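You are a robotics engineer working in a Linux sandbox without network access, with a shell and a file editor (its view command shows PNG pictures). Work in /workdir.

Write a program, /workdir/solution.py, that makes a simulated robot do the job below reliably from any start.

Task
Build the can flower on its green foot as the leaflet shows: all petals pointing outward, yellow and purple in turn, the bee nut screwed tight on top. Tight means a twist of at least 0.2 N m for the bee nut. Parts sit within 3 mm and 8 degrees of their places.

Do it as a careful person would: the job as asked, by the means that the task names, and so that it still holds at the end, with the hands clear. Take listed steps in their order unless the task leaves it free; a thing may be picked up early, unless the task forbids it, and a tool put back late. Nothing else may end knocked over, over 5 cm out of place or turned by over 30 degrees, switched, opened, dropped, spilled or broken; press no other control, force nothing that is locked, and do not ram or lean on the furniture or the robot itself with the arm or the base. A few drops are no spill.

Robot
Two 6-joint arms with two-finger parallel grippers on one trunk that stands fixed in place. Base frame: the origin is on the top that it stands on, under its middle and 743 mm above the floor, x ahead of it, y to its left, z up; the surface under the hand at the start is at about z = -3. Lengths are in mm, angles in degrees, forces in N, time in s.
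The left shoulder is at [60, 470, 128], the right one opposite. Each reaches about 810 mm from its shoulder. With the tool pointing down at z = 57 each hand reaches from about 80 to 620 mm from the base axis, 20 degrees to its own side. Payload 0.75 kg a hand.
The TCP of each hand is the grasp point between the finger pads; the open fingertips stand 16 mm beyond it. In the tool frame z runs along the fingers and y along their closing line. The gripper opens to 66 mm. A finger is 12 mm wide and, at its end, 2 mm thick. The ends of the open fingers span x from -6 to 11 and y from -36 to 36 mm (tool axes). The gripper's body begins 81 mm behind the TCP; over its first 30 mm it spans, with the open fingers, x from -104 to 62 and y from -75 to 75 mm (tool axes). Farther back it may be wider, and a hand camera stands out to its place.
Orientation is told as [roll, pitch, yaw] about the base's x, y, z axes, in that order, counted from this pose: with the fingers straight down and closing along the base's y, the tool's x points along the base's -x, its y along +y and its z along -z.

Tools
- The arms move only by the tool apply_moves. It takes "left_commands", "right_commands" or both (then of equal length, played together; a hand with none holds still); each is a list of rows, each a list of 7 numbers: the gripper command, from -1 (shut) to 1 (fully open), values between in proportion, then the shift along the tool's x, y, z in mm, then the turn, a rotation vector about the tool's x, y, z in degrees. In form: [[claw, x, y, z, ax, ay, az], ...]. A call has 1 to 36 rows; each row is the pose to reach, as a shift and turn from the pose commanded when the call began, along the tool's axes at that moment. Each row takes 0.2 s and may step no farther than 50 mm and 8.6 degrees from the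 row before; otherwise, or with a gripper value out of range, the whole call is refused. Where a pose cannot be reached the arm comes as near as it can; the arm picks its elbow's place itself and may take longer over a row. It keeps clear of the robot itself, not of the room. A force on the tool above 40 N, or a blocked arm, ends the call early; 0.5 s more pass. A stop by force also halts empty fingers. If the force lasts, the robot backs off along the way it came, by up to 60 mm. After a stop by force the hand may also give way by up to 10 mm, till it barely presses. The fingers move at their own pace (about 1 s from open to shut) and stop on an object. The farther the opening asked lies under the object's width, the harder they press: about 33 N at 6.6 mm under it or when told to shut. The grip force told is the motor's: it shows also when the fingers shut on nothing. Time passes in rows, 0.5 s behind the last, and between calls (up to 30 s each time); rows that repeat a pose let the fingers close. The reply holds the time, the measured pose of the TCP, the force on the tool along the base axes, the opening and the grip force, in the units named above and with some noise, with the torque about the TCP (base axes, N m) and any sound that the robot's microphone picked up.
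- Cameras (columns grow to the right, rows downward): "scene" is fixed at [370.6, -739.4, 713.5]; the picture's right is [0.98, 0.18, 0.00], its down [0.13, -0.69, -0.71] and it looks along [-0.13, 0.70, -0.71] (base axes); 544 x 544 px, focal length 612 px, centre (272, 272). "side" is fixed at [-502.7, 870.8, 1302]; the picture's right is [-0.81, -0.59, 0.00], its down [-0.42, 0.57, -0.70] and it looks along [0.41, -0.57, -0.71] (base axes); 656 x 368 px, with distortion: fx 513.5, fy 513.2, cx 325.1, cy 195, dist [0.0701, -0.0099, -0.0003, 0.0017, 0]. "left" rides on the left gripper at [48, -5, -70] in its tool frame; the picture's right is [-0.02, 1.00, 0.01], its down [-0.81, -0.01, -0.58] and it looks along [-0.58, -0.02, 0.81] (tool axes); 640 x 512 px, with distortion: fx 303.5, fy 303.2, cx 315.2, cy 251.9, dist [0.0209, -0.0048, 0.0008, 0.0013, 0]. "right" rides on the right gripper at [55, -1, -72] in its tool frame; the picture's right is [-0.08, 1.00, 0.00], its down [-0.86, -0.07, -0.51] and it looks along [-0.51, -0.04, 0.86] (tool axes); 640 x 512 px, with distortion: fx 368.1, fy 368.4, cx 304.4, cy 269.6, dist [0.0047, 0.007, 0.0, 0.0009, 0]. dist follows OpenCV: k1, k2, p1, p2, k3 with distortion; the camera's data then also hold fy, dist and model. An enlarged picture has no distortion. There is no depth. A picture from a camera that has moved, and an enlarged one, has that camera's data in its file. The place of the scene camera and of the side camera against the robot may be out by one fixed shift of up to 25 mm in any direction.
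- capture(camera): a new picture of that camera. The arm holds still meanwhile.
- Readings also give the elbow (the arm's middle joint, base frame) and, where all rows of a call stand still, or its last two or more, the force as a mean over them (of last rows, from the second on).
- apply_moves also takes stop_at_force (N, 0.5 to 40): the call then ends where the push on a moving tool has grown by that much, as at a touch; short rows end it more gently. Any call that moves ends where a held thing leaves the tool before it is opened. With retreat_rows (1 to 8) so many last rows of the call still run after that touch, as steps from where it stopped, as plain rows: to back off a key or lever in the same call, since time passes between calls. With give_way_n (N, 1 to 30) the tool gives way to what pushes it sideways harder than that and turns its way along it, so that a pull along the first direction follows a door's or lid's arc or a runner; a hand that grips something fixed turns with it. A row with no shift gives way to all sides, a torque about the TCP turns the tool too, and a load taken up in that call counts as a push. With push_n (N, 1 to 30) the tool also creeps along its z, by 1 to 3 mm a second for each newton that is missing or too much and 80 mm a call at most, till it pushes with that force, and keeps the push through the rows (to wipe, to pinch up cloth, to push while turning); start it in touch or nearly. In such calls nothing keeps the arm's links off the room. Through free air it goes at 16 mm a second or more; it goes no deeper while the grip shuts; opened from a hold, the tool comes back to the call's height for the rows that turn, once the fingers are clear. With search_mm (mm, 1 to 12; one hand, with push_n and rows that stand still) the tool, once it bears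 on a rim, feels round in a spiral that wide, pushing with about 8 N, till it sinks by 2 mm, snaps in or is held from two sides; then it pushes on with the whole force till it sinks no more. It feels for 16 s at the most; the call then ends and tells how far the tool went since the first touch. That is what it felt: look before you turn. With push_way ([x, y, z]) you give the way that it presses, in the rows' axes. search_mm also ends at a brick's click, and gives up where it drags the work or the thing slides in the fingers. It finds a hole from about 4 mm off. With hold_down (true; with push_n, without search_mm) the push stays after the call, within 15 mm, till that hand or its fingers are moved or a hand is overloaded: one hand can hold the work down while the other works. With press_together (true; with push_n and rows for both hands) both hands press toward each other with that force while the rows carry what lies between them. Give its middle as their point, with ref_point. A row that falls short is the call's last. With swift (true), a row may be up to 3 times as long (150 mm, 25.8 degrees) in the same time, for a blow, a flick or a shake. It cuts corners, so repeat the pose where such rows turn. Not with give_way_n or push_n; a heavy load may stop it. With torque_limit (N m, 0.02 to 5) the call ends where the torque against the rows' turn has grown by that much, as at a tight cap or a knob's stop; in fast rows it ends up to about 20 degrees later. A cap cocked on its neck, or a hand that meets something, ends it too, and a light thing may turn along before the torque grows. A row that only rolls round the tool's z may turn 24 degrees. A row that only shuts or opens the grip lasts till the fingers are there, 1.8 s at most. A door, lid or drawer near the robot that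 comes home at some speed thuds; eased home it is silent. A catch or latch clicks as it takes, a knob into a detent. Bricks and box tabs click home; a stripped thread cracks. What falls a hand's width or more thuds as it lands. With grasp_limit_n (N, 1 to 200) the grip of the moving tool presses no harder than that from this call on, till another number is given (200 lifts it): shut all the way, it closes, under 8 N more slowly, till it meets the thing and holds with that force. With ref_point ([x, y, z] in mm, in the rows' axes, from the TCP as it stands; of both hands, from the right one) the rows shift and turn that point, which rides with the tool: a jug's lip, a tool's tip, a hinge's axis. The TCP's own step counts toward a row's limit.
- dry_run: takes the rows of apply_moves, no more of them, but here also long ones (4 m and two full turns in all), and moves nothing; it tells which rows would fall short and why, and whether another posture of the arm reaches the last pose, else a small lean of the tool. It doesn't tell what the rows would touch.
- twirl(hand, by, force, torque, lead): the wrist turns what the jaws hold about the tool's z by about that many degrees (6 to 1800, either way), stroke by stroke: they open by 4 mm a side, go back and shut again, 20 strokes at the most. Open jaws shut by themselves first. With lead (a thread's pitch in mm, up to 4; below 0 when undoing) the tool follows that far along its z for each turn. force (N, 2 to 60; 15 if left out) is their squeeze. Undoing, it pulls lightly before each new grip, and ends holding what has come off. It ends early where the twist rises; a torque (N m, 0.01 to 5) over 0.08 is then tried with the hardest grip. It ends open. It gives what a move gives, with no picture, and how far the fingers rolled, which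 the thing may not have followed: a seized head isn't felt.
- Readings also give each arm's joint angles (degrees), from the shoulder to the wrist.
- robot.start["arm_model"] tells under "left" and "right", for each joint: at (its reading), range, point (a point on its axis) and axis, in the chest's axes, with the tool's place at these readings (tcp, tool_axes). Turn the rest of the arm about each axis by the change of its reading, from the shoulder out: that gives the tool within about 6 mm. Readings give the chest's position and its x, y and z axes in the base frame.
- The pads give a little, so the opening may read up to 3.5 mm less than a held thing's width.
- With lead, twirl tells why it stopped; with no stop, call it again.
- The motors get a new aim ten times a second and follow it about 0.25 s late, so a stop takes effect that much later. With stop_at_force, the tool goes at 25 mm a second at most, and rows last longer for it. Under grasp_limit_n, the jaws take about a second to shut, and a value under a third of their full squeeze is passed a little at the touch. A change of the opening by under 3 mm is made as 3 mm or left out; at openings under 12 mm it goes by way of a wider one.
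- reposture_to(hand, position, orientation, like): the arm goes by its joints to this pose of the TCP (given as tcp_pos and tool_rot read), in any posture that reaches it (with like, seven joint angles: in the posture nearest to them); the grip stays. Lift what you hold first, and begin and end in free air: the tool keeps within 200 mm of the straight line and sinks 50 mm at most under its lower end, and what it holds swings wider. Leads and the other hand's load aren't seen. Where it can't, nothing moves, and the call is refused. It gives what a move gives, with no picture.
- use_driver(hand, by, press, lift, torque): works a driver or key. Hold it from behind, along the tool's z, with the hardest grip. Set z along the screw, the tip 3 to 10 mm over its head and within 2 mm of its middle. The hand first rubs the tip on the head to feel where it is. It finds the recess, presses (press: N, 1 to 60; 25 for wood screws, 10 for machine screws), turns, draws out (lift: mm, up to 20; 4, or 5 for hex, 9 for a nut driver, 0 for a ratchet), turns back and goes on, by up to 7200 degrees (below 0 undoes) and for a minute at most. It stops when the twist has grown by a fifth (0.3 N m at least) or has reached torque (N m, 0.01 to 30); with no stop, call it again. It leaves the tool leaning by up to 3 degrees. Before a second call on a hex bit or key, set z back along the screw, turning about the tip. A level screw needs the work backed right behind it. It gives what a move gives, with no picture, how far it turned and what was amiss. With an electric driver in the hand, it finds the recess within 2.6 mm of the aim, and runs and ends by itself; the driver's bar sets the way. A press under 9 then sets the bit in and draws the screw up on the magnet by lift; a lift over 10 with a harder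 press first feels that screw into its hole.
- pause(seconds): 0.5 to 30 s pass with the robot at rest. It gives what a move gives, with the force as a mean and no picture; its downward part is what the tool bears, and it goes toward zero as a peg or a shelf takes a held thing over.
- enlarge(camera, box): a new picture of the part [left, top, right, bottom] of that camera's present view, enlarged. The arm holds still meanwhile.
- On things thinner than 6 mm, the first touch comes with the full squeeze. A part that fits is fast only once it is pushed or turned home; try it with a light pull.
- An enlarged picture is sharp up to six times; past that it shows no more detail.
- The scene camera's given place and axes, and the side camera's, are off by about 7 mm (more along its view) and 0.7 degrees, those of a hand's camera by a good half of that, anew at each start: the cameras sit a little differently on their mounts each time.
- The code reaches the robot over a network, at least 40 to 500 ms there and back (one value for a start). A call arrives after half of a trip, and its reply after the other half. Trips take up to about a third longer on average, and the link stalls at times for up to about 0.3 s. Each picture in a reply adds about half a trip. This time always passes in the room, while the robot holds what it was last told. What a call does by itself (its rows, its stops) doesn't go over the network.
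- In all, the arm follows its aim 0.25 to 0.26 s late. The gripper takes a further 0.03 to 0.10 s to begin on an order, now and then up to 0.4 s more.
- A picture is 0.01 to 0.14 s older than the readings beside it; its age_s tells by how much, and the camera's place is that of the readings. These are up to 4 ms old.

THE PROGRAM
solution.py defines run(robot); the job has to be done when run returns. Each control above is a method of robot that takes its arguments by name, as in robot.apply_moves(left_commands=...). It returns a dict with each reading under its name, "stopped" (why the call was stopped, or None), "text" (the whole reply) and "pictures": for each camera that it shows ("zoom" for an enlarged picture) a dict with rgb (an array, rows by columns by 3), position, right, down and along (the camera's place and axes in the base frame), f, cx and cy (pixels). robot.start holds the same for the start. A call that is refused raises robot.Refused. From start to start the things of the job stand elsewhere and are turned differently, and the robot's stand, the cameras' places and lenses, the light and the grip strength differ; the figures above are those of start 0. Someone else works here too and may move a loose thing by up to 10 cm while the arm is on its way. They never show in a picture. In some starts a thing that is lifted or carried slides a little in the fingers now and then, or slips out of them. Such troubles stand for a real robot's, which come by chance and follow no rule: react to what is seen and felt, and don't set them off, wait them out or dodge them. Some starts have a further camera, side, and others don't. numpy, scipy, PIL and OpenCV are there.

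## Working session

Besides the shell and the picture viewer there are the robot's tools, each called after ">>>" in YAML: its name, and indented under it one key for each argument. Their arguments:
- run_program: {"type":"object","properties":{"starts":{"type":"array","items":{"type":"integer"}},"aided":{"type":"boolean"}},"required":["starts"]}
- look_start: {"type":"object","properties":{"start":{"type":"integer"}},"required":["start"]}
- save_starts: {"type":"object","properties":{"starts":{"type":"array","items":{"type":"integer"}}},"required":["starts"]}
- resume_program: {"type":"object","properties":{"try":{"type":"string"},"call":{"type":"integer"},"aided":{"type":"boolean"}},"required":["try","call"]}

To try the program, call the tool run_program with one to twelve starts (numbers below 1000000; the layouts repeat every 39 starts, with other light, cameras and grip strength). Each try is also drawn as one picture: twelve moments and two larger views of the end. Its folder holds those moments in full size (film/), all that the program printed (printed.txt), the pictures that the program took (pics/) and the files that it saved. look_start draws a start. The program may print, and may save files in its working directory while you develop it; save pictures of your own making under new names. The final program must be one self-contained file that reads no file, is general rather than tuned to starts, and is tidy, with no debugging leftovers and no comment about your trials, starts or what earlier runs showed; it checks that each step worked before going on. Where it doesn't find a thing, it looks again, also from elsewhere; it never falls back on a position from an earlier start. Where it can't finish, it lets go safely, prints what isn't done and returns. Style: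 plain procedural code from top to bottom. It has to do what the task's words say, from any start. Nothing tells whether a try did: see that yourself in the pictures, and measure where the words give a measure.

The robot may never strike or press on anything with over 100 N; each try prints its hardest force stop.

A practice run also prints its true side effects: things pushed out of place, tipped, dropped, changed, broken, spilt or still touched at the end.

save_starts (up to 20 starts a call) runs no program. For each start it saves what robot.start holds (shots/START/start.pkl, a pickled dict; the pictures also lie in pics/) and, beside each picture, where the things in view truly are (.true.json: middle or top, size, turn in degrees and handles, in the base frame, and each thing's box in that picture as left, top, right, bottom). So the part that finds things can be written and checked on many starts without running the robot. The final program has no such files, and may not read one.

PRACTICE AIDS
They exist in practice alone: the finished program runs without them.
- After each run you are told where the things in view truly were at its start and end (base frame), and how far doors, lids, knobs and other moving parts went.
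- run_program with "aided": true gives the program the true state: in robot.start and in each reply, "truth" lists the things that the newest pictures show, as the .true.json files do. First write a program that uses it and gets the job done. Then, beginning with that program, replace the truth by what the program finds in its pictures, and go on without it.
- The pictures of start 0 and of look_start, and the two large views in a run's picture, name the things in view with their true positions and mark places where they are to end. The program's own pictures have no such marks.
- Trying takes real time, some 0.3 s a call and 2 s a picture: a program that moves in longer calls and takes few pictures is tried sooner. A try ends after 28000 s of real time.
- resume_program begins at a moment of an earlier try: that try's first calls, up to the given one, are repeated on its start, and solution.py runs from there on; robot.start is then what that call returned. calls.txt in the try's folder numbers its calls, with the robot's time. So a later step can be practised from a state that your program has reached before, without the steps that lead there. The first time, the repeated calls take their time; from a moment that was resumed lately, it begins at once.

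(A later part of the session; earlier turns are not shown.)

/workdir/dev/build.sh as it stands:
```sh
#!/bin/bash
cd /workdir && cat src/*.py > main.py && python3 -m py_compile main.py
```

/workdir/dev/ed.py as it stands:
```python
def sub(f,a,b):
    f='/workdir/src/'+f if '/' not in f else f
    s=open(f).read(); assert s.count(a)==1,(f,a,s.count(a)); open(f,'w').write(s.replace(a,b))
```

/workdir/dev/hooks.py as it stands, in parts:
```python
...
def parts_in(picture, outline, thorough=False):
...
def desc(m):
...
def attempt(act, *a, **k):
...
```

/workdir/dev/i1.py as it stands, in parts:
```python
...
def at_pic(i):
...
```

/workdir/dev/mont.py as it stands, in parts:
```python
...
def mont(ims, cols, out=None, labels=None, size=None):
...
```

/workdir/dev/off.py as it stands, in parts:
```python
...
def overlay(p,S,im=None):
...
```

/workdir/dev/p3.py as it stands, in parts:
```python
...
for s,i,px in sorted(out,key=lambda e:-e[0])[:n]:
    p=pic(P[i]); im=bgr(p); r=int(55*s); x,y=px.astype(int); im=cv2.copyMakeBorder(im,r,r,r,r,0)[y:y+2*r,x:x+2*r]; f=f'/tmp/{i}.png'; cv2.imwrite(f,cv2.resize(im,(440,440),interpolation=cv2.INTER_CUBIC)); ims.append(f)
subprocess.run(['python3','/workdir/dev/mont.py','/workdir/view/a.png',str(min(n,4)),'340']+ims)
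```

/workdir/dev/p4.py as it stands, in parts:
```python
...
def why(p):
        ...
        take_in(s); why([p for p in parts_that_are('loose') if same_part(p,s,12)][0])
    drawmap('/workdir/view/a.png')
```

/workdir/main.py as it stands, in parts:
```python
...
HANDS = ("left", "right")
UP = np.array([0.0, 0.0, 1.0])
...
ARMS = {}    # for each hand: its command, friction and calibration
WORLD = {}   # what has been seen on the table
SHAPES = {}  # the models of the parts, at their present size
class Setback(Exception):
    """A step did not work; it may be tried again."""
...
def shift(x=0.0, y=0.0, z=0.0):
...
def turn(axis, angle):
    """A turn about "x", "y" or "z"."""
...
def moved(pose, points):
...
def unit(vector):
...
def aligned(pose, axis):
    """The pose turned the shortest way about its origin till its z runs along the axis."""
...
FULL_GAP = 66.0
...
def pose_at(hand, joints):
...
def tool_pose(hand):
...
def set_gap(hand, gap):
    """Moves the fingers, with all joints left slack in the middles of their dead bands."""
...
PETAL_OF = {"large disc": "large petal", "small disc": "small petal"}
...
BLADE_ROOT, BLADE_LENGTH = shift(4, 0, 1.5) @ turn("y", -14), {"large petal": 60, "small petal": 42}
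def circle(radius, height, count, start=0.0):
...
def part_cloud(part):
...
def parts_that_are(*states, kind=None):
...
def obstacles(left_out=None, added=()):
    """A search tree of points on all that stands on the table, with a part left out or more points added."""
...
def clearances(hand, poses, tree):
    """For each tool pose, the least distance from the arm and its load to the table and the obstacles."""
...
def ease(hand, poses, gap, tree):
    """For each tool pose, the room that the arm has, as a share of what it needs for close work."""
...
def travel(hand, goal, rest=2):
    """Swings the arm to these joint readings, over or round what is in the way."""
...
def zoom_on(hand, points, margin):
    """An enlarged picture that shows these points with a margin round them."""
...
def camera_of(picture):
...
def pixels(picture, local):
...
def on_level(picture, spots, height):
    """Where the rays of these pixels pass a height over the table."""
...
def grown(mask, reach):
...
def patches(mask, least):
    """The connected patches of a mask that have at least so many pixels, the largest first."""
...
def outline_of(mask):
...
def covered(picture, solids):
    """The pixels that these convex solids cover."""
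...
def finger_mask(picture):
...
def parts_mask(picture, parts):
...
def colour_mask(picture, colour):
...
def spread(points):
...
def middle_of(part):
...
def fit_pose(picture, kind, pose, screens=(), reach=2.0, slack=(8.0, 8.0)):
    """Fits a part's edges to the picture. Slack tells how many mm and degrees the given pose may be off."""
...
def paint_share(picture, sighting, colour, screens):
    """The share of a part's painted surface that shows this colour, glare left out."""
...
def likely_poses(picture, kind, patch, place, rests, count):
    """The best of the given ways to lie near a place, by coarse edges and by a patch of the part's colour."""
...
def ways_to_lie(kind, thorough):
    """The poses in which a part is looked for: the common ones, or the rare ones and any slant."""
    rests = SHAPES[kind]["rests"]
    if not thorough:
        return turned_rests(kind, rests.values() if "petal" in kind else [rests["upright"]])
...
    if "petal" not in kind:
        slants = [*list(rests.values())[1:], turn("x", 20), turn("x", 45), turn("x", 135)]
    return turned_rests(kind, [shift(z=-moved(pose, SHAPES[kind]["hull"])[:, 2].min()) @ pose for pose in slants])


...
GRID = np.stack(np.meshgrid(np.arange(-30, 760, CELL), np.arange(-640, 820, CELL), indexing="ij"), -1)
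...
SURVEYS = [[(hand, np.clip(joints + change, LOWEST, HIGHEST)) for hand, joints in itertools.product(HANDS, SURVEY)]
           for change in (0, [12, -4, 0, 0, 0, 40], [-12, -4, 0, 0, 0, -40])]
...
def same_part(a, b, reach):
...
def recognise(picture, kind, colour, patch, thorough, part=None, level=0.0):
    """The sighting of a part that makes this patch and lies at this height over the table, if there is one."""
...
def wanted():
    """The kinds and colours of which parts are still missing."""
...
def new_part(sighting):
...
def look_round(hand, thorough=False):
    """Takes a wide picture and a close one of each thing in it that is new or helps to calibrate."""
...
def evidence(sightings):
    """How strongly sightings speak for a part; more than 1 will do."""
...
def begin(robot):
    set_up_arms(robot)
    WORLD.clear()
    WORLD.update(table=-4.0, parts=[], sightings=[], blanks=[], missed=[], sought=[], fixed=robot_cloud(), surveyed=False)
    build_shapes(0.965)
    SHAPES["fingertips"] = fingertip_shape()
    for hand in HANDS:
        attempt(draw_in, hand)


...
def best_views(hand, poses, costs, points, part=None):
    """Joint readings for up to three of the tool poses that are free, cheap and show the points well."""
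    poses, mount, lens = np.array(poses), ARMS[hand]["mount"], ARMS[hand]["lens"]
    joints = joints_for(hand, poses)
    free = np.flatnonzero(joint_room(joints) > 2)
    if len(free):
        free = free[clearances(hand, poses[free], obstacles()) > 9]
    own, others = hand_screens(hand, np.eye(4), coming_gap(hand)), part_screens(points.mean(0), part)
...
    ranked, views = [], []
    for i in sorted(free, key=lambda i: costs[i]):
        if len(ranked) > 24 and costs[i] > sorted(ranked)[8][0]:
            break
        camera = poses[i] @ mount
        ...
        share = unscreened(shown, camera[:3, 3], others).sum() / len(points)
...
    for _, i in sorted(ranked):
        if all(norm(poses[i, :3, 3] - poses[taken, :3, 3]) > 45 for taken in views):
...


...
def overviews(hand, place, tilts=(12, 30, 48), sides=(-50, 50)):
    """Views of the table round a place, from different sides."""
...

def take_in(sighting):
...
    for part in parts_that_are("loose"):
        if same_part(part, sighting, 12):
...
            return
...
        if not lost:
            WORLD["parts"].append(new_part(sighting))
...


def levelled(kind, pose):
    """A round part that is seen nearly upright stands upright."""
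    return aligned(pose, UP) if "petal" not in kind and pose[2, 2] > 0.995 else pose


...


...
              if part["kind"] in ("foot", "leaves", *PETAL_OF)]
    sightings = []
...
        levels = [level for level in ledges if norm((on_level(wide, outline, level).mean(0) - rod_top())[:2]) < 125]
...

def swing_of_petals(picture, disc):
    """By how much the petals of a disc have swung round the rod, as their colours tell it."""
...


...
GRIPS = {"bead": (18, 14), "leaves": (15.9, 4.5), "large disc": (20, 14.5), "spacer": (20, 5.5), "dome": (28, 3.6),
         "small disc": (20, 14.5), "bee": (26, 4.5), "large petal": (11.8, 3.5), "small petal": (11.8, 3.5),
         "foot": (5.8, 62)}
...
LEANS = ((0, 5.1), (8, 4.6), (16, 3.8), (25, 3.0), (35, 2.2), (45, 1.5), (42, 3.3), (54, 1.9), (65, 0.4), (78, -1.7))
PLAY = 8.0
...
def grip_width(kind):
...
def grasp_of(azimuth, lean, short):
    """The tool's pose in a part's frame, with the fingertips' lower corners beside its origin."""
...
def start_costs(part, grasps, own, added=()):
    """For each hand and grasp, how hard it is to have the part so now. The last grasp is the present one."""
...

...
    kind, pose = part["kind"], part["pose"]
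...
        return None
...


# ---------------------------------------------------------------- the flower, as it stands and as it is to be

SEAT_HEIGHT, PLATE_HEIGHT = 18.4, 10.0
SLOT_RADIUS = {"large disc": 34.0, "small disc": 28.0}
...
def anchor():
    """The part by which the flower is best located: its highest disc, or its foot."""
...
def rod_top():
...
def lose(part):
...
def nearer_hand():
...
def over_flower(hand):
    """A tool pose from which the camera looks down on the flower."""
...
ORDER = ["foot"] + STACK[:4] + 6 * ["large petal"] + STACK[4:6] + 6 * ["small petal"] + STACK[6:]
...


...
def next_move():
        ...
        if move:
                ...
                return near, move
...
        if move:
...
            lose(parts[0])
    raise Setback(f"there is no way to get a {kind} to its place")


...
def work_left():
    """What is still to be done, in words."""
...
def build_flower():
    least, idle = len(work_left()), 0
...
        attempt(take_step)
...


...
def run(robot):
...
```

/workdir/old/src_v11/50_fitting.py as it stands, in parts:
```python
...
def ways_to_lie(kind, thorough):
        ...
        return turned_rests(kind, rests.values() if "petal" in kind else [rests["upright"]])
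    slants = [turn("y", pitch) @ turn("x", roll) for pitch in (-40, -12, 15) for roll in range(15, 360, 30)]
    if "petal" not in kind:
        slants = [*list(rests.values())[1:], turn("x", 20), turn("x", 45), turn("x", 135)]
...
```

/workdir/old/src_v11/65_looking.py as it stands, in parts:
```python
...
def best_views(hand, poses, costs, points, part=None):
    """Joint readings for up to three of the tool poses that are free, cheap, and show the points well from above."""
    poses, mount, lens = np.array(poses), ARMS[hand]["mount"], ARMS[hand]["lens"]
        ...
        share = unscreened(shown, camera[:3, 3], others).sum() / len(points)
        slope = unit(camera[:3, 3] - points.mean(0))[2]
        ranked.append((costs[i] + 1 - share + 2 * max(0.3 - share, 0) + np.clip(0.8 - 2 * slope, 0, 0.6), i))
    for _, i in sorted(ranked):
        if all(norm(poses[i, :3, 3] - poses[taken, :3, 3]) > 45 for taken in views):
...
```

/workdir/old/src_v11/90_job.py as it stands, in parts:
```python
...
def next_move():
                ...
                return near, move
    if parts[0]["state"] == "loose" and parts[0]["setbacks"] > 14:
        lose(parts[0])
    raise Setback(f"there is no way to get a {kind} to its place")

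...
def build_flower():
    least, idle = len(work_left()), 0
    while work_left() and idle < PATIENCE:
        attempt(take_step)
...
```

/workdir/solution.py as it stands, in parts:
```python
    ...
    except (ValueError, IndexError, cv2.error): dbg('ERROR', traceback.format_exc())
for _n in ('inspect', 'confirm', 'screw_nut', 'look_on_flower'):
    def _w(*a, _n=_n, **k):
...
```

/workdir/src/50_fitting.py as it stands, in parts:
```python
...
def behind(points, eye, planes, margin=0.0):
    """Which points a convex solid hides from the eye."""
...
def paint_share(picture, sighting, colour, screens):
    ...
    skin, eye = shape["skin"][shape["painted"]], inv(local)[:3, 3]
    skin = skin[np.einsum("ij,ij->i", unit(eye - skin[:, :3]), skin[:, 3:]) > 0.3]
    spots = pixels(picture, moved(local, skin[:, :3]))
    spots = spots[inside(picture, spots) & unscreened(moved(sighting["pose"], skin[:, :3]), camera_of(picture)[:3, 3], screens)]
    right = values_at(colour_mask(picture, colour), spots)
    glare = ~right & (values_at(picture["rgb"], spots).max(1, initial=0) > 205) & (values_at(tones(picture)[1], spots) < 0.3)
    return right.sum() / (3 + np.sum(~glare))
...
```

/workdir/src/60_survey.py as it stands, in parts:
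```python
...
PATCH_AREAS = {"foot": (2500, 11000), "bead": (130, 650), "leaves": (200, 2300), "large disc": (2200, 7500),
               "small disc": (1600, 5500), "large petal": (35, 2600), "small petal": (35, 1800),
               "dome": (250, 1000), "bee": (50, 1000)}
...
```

```bash
cd /workdir/dev && export OMP_NUM_THREADS=1 && cp -r ../src ../old/src_v11 && cat > /tmp/e.py <<'EOF'
from ed import sub
import re
sub('50_fitting.py','''    slants = [turn("y", pitch) @ turn("x", roll) for pitch in (-40, -12, 15) for roll in range(15, 360, 30)]
''','''    slants = [turn("y", pitch) @ turn("x", roll) for pitch in range(-66, 43, 27) for roll in range(15, 360, 30)] + [turn("y", -88)]
''')
s=open('/workdir/src/65_looking.py').read()
a=s.index('def take_in('); b=s.index('def swing_of_petals(')
s=s[:a]+'''def take_in(sighting):
    """Books a sighting: of a known part, or of a missing one. That takes more evidence where it was missed before."""
    kind, colour = sighting["kind"], sighting["colour"]
    for part in parts_that_are("loose"):
        if same_part(part, sighting, 12):
            part["pose"] = levelled(kind, sighting["pose"])
            return
    misses = sum(same_part(missed, sighting, 12) for missed in WORLD["missed"])
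    if (kind, colour) in wanted() and evidence([sighting]) > 1 + 0.7 * misses:
        lost = [part for part in parts_that_are("lost", kind=kind) if part["colour"] == colour]
        if not lost:
            WORLD["parts"].append(new_part(sighting))
        (lost or WORLD["parts"])[-1].update(state="loose", pose=levelled(kind, sighting["pose"]), setbacks=0)


def levelled(kind, pose):
    """A round part that is seen nearly upright stands upright."""
    return aligned(pose, UP) if "petal" not in kind and pose[2, 2] > 0.995 else pose


def stray_outlines(wide, kind, colour):
    """The outlines of the likeliest patches of a colour that no known part accounts for, each cut to a part's size."""
    known = parts_mask(wide, [part for part in parts_that_are("loose", "built") if part["colour"] == colour])
    radius, ranked = SHAPES[kind]["radius"], []
    for patch in patches(~grown(~grown(colour_mask(wide, colour), 2), 2) & ~grown(known | finger_mask(wide), 4), 30):
        per_mm = wide["focal"] / moved(inv(camera_of(wide)), on_level(wide, outline_of(patch).mean(0), 10))[0, 2]
        middle = cv2.minMaxLoc(cv2.GaussianBlur(np.float32(patch), (0, 0), radius * per_mm / 2))[3]
        core = patch & (cv2.circle(np.zeros(patch.shape), middle, int(radius * per_mm), 1, -1) > 0)
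        ground = WORLD["heights"].flat[norm(GRID - on_level(wide, middle, 10)[0, :2], axis=2).argmin()]
        if core.any() and per_mm > 0.6 and (ground < 30 or norm((on_level(wide, middle, 100) - rod_top())[0, :2]) < 100):
            ranked.append((abs(np.log(patch.sum() / (1.5 * radius * per_mm) ** 2)), outline_of(core)))
    return [outline for _, outline in sorted(ranked, key=lambda pair: pair[0])[:4]]


def look_for(hand, wide, kind, colour):
    """The best sighting, if any, of a part that has fallen against something, onto the flower or under it."""
    ledges = [part["pose"][2, 3] - WORLD["table"] + 6 for part in parts_that_are("built")
              if part["kind"] in ("foot", "leaves", *PETAL_OF)]
    sightings = []
    for outline in stray_outlines(wide, kind, colour):
        levels = [level for level in ledges if norm((on_level(wide, outline, level).mean(0) - rod_top())[:2]) < 125]
        points = on_level(wide, outline, 10)
        close = zoom_on(hand, points, max(12, 2 * (SHAPES[kind]["radius"] - spread(points))))
        paint = colour_mask(close, colour) & covered(close, [points])
        for level, thorough in itertools.product([0.0] + levels, (False, True)) if paint.any() else ():
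            sightings.append(recognise(close, kind, colour, paint, thorough, level=level))
    return sorted(filter(None, sightings), key=lambda sighting: sighting["score"])[-1:]


def search_from(hand, joints, sort):
    if sort in wanted() and clearances(hand, [pose_at(hand, joints)], obstacles())[0] > 9:
        travel(hand, joints)
        if ARMS[hand]["gap"] < FULL_GAP:
            set_gap(hand, FULL_GAP)
        wide, sightings = look_round(hand, thorough=True)
        if not any((sighting["kind"], sighting["colour"]) == sort and sighting["score"] > 0.8 for sighting in sightings):
            sightings += look_for(hand, wide, *sort)
        for sighting in sorted(sightings, key=lambda sighting: -sighting["score"]):
            take_in(sighting)


def search(sort):
    """Looks for the missing parts of a kind and colour: where they were last seen, under the flower, then all over.

    A part that was let go in its place, and is found nowhere else, is taken to be hidden there.
    """
    kind, looks = sort[0], []
    lost = [part for part in parts_that_are("lost", kind=kind) if part["colour"] == sort[1]]
    WORLD["missed"][:0] = map(dict, lost)
    places = [middle_of(part) for part in WORLD["missed"] if (part["kind"], part["colour"]) == sort][:3]
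    for place in places:
        hands = sorted(HANDS, key=lambda hand: norm(tool_pose(hand)[:3, 3] - place))
        looks += [(hand, joints) for hand in hands for joints in overviews(hand, place)]
    if places and parts_that_are("built"):
        looks += [(hand, joints) for hand in HANDS for joints in overviews(hand, rod_top(), (52, 62), (-65, 0, 65))]
        if norm((places[0] - rod_top())[:2]) < 160:
            attempt(look_at_flower, nearer_hand(), over_flower(nearer_hand()), anchor())
    for hand, joints in itertools.chain(looks, *SURVEYS):
        attempt(search_from, hand, joints, sort)
    for part in lost:
        if part["state"] == "lost" and "seat" in part:
            print(f"A {kind} could not be checked.")
            part.update(state="built", pose=part.pop("seat"), checked=np.inf)
    if sort in wanted():
        WORLD["sought"].append(sort)
        raise Setback(f"a {kind} is not found")


'''+s[b:]
open('/workdir/src/65_looking.py','w').write(s)
sub('60_survey.py','sought=[], fixed','missed=[], sought=[], fixed')
sub('65_looking.py','''        slope = unit(camera[:3, 3] - points.mean(0))[2]
        ranked.append((costs[i] + 1 - share + 2 * max(0.3 - share, 0) + np.clip(0.8 - 2 * slope, 0, 0.6), i))
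''','''        ray = unit(camera[:3, 3] - points.mean(0))
        grazing = np.clip(0.8 - 2 * min(ray[2], abs(ray @ face)), 0, 0.6)
        ranked.append((costs[i] + 1 - share + 2 * max(0.3 - share, 0) + grazing, i))
''')
sub('65_looking.py','''    ranked, views = [], []
''','''    face = (part["pose"] @ BLADE_ROOT)[:3, 2] if part and "petal" in part["kind"] else UP
    ranked, views = [], []
''')
sub('65_looking.py','''that are free, cheap, and show the points well from above."""''','''that are free, cheap and show the points well."""''')
sub('70_planning.py','''

# ---------------------------------------------------------------- the flower, as it stands''','''

def rough_move(part):
    """A grasp from any side at which the open fingers pass a part, as a last resort to get it out of a corner."""
    kind, pose = part["kind"], part["pose"]
    point = middle_of(part) if "side" in SHAPES[kind]["rests"] else moved(pose, UP * (GRIPS[kind][1] + 1.5))
    tools = np.array([shift(*point + UP * rise) @ turn("z", azimuth) @ turn("x", skew) @ grasp_of(0, way * lean, short)
                      for rise, azimuth, skew, way, (lean, short)
                      in itertools.product((-2.5, 0.5), range(0, 360, 15), (0, -16, 16, -32, 32), (-1, 1), LEANS[::2])])
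    tools = tools[ease(HANDS[0], tools, grip_width(kind) + PLAY, cKDTree(part_cloud(part))) > 0.8]
    costs = start_costs(part, inv(pose) @ tools, 6 * (tools[:, :3, 1] @ pose[:3, 2]) ** 2)
    if not np.isfinite(costs).any():
        return None
    hand, best = np.unravel_index(costs.argmin(), costs.shape)
    return dict(cost=costs.min(), hand=HANDS[hand], grasp=inv(pose) @ tools[best], place={}, steps=0)


# ---------------------------------------------------------------- the flower, as it stands''')
sub('90_job.py','''    if parts[0]["state"] == "loose" and parts[0]["setbacks"] > 14:
        lose(parts[0])
''','''    if parts[0]["state"] == "loose" and parts[0]["setbacks"] > 8:
        move = rough_move(parts[0])
        if move:
            return parts[0], move
        if parts[0]["setbacks"] > 14:
            lose(parts[0])
''')
sub('90_job.py','''    while work_left() and idle < PATIENCE:''','''    while work_left() and idle < PATIENCE and len(WORLD["sought"]) < VAIN_SEARCHES:''')
sub('90_job.py','''PATIENCE = 40
''','''PATIENCE = 40  # steps in a row that bring the flower no further
VAIN_SEARCHES = 4
''')
EOF
python3 - < /tmp/e.py && sed -i "s/'look_on_flower'/'look_for'/" hooks.py && ./build.sh; python3 undef.py; cat > p5.py <<'EOF'
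# redo the search on stored wide pictures, zooms being cut from the best stored picture of that pose
from p4 import *
import main, subprocess
def redo(i):
    a=at_pic(i); WORLD.setdefault('missed',[]); p=pic(P[i]); t=time.time()
    r=parts_in(p,a[1],True); print(i,[(s['kind'],round(s['score'],2),s['pose'][:3,3].round(),s['pose'][2,:3]) for s in r],round(time.time()-t,1)); return r
if __name__=='__main__':
    best=None
    for i in map(int,sys.argv[2:]):
        for s in redo(i):
            if (s['kind'],s['colour']) in wanted() and (not best or s['score']>best['score']): best=s
    take_in(best); p=[p for p in parts_that_are('loose') if same_part(p,best,12)][0]; why(p); p['setbacks']=9; t=time.time(); m=rough_move(p); print('rough',desc(m),m and (p['pose']@m['grasp'])[:3,1:3].T,time.time()-t)
EOF
python3 p5.py 049_start92 339 341 443 519; python3 p5.py 049_start88 227 229 230 233 407 429; python3 p5.py 049_start79 421
```

```text
unused {'SURVEY', 'change'}
long lines 1
339 [] 0.0
341 [] 0.0
443 [] 1.7
519 [] 0.0
227 [] 0.0
229 [] 0.0
230 [] 2.4
233 [('small disc', np.float64(0.94), array([ 339., -214.,   -1.]), array([ 0., -0.,  1.])), ('large petal', np.float64(0.93), array([ 367., -318.,    6.]), array([ 0.97, -0.25, -0.01]))] 2.3
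407 [('large petal', np.float64(0.63), array([ 371., -309.,    8.]), array([ 0.19, -0.74,  0.64]))] 2.3
429 [] 0.0
[ 366.75 -317.92    5.57] [-0.47  0.88 -0.01] 0.6 [  0 127] inf
    0.03 3.1 r az -90 lean 65 steps 0 [ 210. -395.   72.] 44.0
    -0.73 10.5 r az -180 lean -65 steps 0 [ 372. -287.   14.] 5.7
    -0.73 10.5 r az 0 lean 65 steps 0 [ 372. -287.   14.] 5.7
NONE 1.8
rough 1.3 r az 165 lean -126 steps 0 [[-1.    0.    0.  ]
 [ 0.    0.57 -0.82]] 0.15743756294250488
421 [('small petal', np.float64(0.88), array([510., 351.,   7.]), array([ 0.29, -0.1 , -0.95]))] 0.2
[510.33 351.33   7.35] [-0.12  0.29 -0.95] -0.3 [20  0] inf
    -1.38 2.0 l az 90 lean 180 steps 0 [568. 330.  98.] 19.0
    -1.69 2.0 l az -90 lean 155 steps 0 [439. 321.  99.] 19.0
    -2.31 2.0 l az -90 lean 138 steps 0 [444. 311.  89.] 21.0
NONE 1.6
rough 6.0 l az 148 lean -127 steps 0 [[-0.83 -0.48 -0.28]
 [ 0.48 -0.38 -0.79]] 0.1670372486114502Traceback (most recent call last):
  File "/workdir/dev/p5.py", line 12, in <module>
    take_in(best); p=[p for p in parts_that_are('loose') if same_part(p,best,12)][0]; why(p); p['setbacks']=9; t=time.time(); m=rough_move(p); print('rough',desc(m),m and (p['pose']@m['grasp'])[:3,1:3].T,time.time()-t)
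    ~~~~~~~^^^^^^
  File "/workdir/main.py", line 1482, in take_in
    kind, colour = sighting["kind"], sighting["colour"]
                   ~~~~~~~~^^^^^^^^
TypeError: 'NoneType' object is not subscriptable
```

```bash
cd /workdir/dev && export OMP_NUM_THREADS=1 && cat > p6.py <<'EOF'
from p5 import *
ims=[]
for i in map(int,sys.argv[2:]):
    a=at_pic(i); p=pic(P[i]); per=p['focal']/moved(inv(camera_of(p)),a[1].mean(0))[2]
    m=colour_mask(p,'teal'); print(i,[round(x.sum()/per**2) for x in patches(~grown(~grown(m,3),3),20)])
    place=on_level(p,outline_of(m),10).mean(0); kind='small petal'
    poses=likely_poses(p,kind,m,place,ways_to_lie(kind,True),24); S=[]
    for q in poses:
        s=fit_pose(p,kind,q,(),slack=(8.4,10.)); s=fit_pose(p,kind,s['pose'],(),reach=1.2,slack=(8.4,10.)); S.append(s)
    print('  ',' '.join('%.2f/%.1f/%.2f'%(s['score'],q[2,0],paint_share(p,s,'teal',())) for s,q in zip(S,poses) if 'local' in s))
    s=max(S,key=lambda s:s['score']); print('  ',s['pose'][2]); f=f'/tmp/{i}.png'; cv2.imwrite(f,overlay(p,[s])); ims.append(f)
subprocess.run(['python3','/workdir/dev/mont.py','/workdir/view/a.png','4','350']+ims)
EOF
python3 p6.py 049_start92 339 341 443 519
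```

```text
339 [34]
   0.44/0.9/0.16 0.25/-0.3/0.15 0.22/0.6/0.21 0.26/0.9/0.22 0.28/-0.7/0.20 0.28/0.9/0.15 0.25/1.0/0.21 0.30/1.0/0.15 0.34/-0.7/0.16 0.35/0.2/0.21 0.24/0.9/0.25 0.37/0.9/0.12 0.25/0.9/0.11 0.19/0.6/0.24 0.31/0.9/0.22 0.22/0.9/0.23 0.21/-0.3/0.24 0.21/0.2/0.29 0.24/0.6/0.18 0.25/0.9/0.27 0.26/0.2/0.22 0.22/0.6/0.14 0.31/0.2/0.17 0.25/-0.3/0.32
   [ 0.93 -0.37 -0.03 -0.81]
341 [25]
   0.32/-0.7/0.14 0.25/-0.7/0.15 0.29/-0.7/0.19 0.22/0.9/0.30 0.24/0.9/0.17 0.31/-0.3/0.00 0.26/0.9/0.12 0.37/1.0/0.28 0.28/0.9/0.26 0.30/0.9/0.32 0.21/0.9/0.27 0.29/0.9/0.15 0.33/0.9/0.25 0.24/1.0/0.03 0.20/0.9/0.13 0.24/0.9/0.13 0.24/0.2/0.30 0.19/-0.3/0.16 0.25/0.9/0.15 0.24/0.9/0.14 0.26/0.9/0.04 0.24/-0.7/0.06 0.30/-0.7/0.00 0.19/0.6/0.16
   [ 1.   -0.09  0.01 -2.61]
443 [50]
   0.34/0.2/0.30 0.51/0.9/0.26 0.25/0.6/0.34 0.48/0.9/0.52 0.22/0.2/0.34 0.20/0.2/0.30 0.27/1.0/0.18 0.21/0.2/0.30 0.37/0.9/0.39 0.30/0.9/0.32 0.24/0.6/0.34 0.21/-0.3/0.32 0.26/0.9/0.33 0.26/-0.7/0.28 0.42/-0.3/0.25 0.28/0.9/0.23 0.28/0.2/0.27 0.18/-0.7/0.19 0.26/0.6/0.24 0.19/-0.3/0.32 0.21/0.6/0.34 0.23/0.9/0.39 0.22/0.6/0.32 0.21/0.9/0.29
   [ 0.93 -0.36 -0.01 11.89]
519 [34, 17]
   0.40/0.9/0.35 0.28/1.0/0.36 0.38/0.9/0.43 0.29/0.9/0.32 0.34/0.6/0.48 0.35/0.6/0.44 0.33/-0.7/0.41 0.34/-0.3/0.41 0.31/0.9/0.19 0.32/0.2/0.29 0.32/0.2/0.32 0.35/0.6/0.29 0.30/-0.7/0.50 0.22/0.2/0.33 0.27/0.9/0.32 0.45/-0.3/0.44 0.21/-0.3/0.28 0.38/1.0/0.39 0.30/0.2/0.39 0.27/0.9/0.33 0.23/-0.3/0.32 0.44/0.6/0.20 0.20/0.2/0.31 0.19/0.2/0.37
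   [-0.33 -0.93 -0.14  1.81]
```

```bash
cd /workdir/dev && export OMP_NUM_THREADS=1 && cat > /tmp/e.py <<'EOF'
from ed import sub
sub('50_fitting.py','''    slants = [turn("y", pitch) @ turn("x", roll) for pitch in range(-66, 43, 27) for roll in range(15, 360, 30)] + [turn("y", -88)]
''','''    slants = [turn("y", pitch) @ turn("x", roll) for pitch in (-40, -12, 15, 42) for roll in range(15, 360, 30)]
    slants += [turn("y", -90) @ turn("z", roll) for roll in range(-63, 64, 7)]
''')
sub('50_fitting.py','''    skin = skin[np.einsum("ij,ij->i", unit(eye - skin[:, :3]), skin[:, 3:]) > 0.3]
    spots = pixels(picture, moved(local, skin[:, :3]))
''','''    skin = skin[np.einsum("ij,ij->i", unit(eye - skin[:, :3]), skin[:, 3:]) > 0.3]
    for planes in shape["planes"][1:]:
        skin = skin[~behind(skin[:, :3] + skin[:, 3:], eye, planes)]
    spots = pixels(picture, moved(local, skin[:, :3]))
''')
sub('60_survey.py','"large petal": (35, 2600), "small petal": (35, 1800)','"large petal": (20, 2600), "small petal": (20, 1800)')
EOF
python3 - < /tmp/e.py && ./build.sh; sed -i 's/True),24)/True),10)/' p6.py; python3 p6.py 049_start92 339 341 443 519
```

```text
339 [34]
   0.43/0.9/0.21 0.25/-0.3/0.08 0.32/0.7/0.15 0.24/0.6/0.31 0.27/1.0/0.00 0.24/0.7/0.23 0.52/1.0/0.64 0.22/0.5/0.19 0.28/-0.7/0.19 0.29/0.8/0.12
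   [ 0.97 -0.23  0.01 -4.25]
341 [25]
   0.32/-0.7/0.14 0.69/1.0/0.73 0.25/-0.7/0.15 0.29/-0.7/0.24 0.20/0.5/0.07 0.57/0.9/0.73 0.31/-0.3/0.00 0.28/1.0/0.33 0.31/0.7/0.20 0.24/0.2/0.09
   [ 0.96 -0.27 -0.   -3.63]
443 [50]
   0.48/0.9/0.12 0.34/0.2/0.28 0.30/0.6/0.37 0.25/0.5/0.27 0.22/0.2/0.26 0.24/0.9/0.17 0.20/0.2/0.16 0.24/0.7/0.32 0.24/0.6/0.27 0.54/1.0/0.44
   [  0.97  -0.22  -0.03 -26.14]
519 [34, 17]
   0.39/1.0/0.38 0.37/0.8/0.54 0.30/1.0/0.36 0.28/0.6/0.39 0.23/0.6/0.41 0.38/0.6/0.52 0.38/0.9/0.50 0.33/-0.7/0.41 0.33/0.6/0.52 0.34/-0.3/0.41
   [ 0.96 -0.26  0.02 11.89]
```

View /workdir/view/a.png

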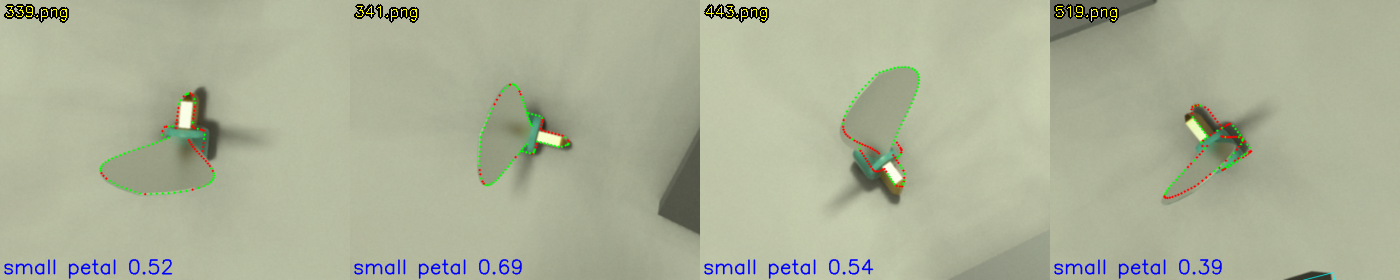

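```bash
cd /workdir && wc -l src/*.py && ls dev && awk 'length>130' src/*.py
```

```text
   107 src/00_head.py
   267 src/10_arm.py
   151 src/20_shapes.py
   156 src/30_space.py
   153 src/40_pictures.py
   248 src/50_fitting.py
    63 src/55_map.py
   279 src/60_survey.py
   275 src/65_looking.py
   330 src/70_planning.py
   300 src/80_handling.py
   174 src/85_nut.py
   175 src/90_job.py
  2678 total
__pycache__
a1.py
a2.py
a3.py
a4.py
a5.py
b1.py
b2.py
b3.py
b4.py
b5.py
b6.py
b7.py
b8.py
b9.py
build.sh
c1.py
c2.py
c3.py
cal1.pkl
d1.py
d10.py
d2.py
d3.py
d4.py
d5.py
d6.py
d7.py
d8.py
d9.py
disc7.pkl
drop.py
e1.py
e10.py
e11.py
e12.py
e13.py
e14.py
e15.py
e2.py
e20.py
e21.py
e3.py
e4.py
e5.py
e6.py
e7.py
e8.py
e9.py
ed.py
f1.py
f2.py
f3.py
f4.py
f5.py
f6.py
fit0.py
full.py
g1.py
g2.py
g3.py
g4.py
g5.py
h1.py
h2.py
h3.py
hooks.py
hues.pkl
i1.py
i2.py
i3.py
i4.py
i5.py
i6.py
i7.py
i8.py
i9.py
j1.py
k1.py
k10.py
k2.py
k3.py
k4.py
k5.py
k6.py
k7.py
k8.py
k9.py
lg.sh
lib0.py
m1.py
m10.py
m11.py
m12.py
m2.py
m3.py
m4.py
m5.py
m6.py
m7.py
m8.py
m9.py
mont.py
n1.py
n2.py
n3.py
n4.py
obs11.pkl
off.py
p1.py
p2.py
p3.py
p4.py
p5.py
p6.py
paint0.pkl
paint1.pkl
picks.py
rect.py
sb.sh
scales.npy
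smoke.py
surv0.pkl
surv1.pkl
tq.py
truth.py
undef.py
use.sh
v.py
```

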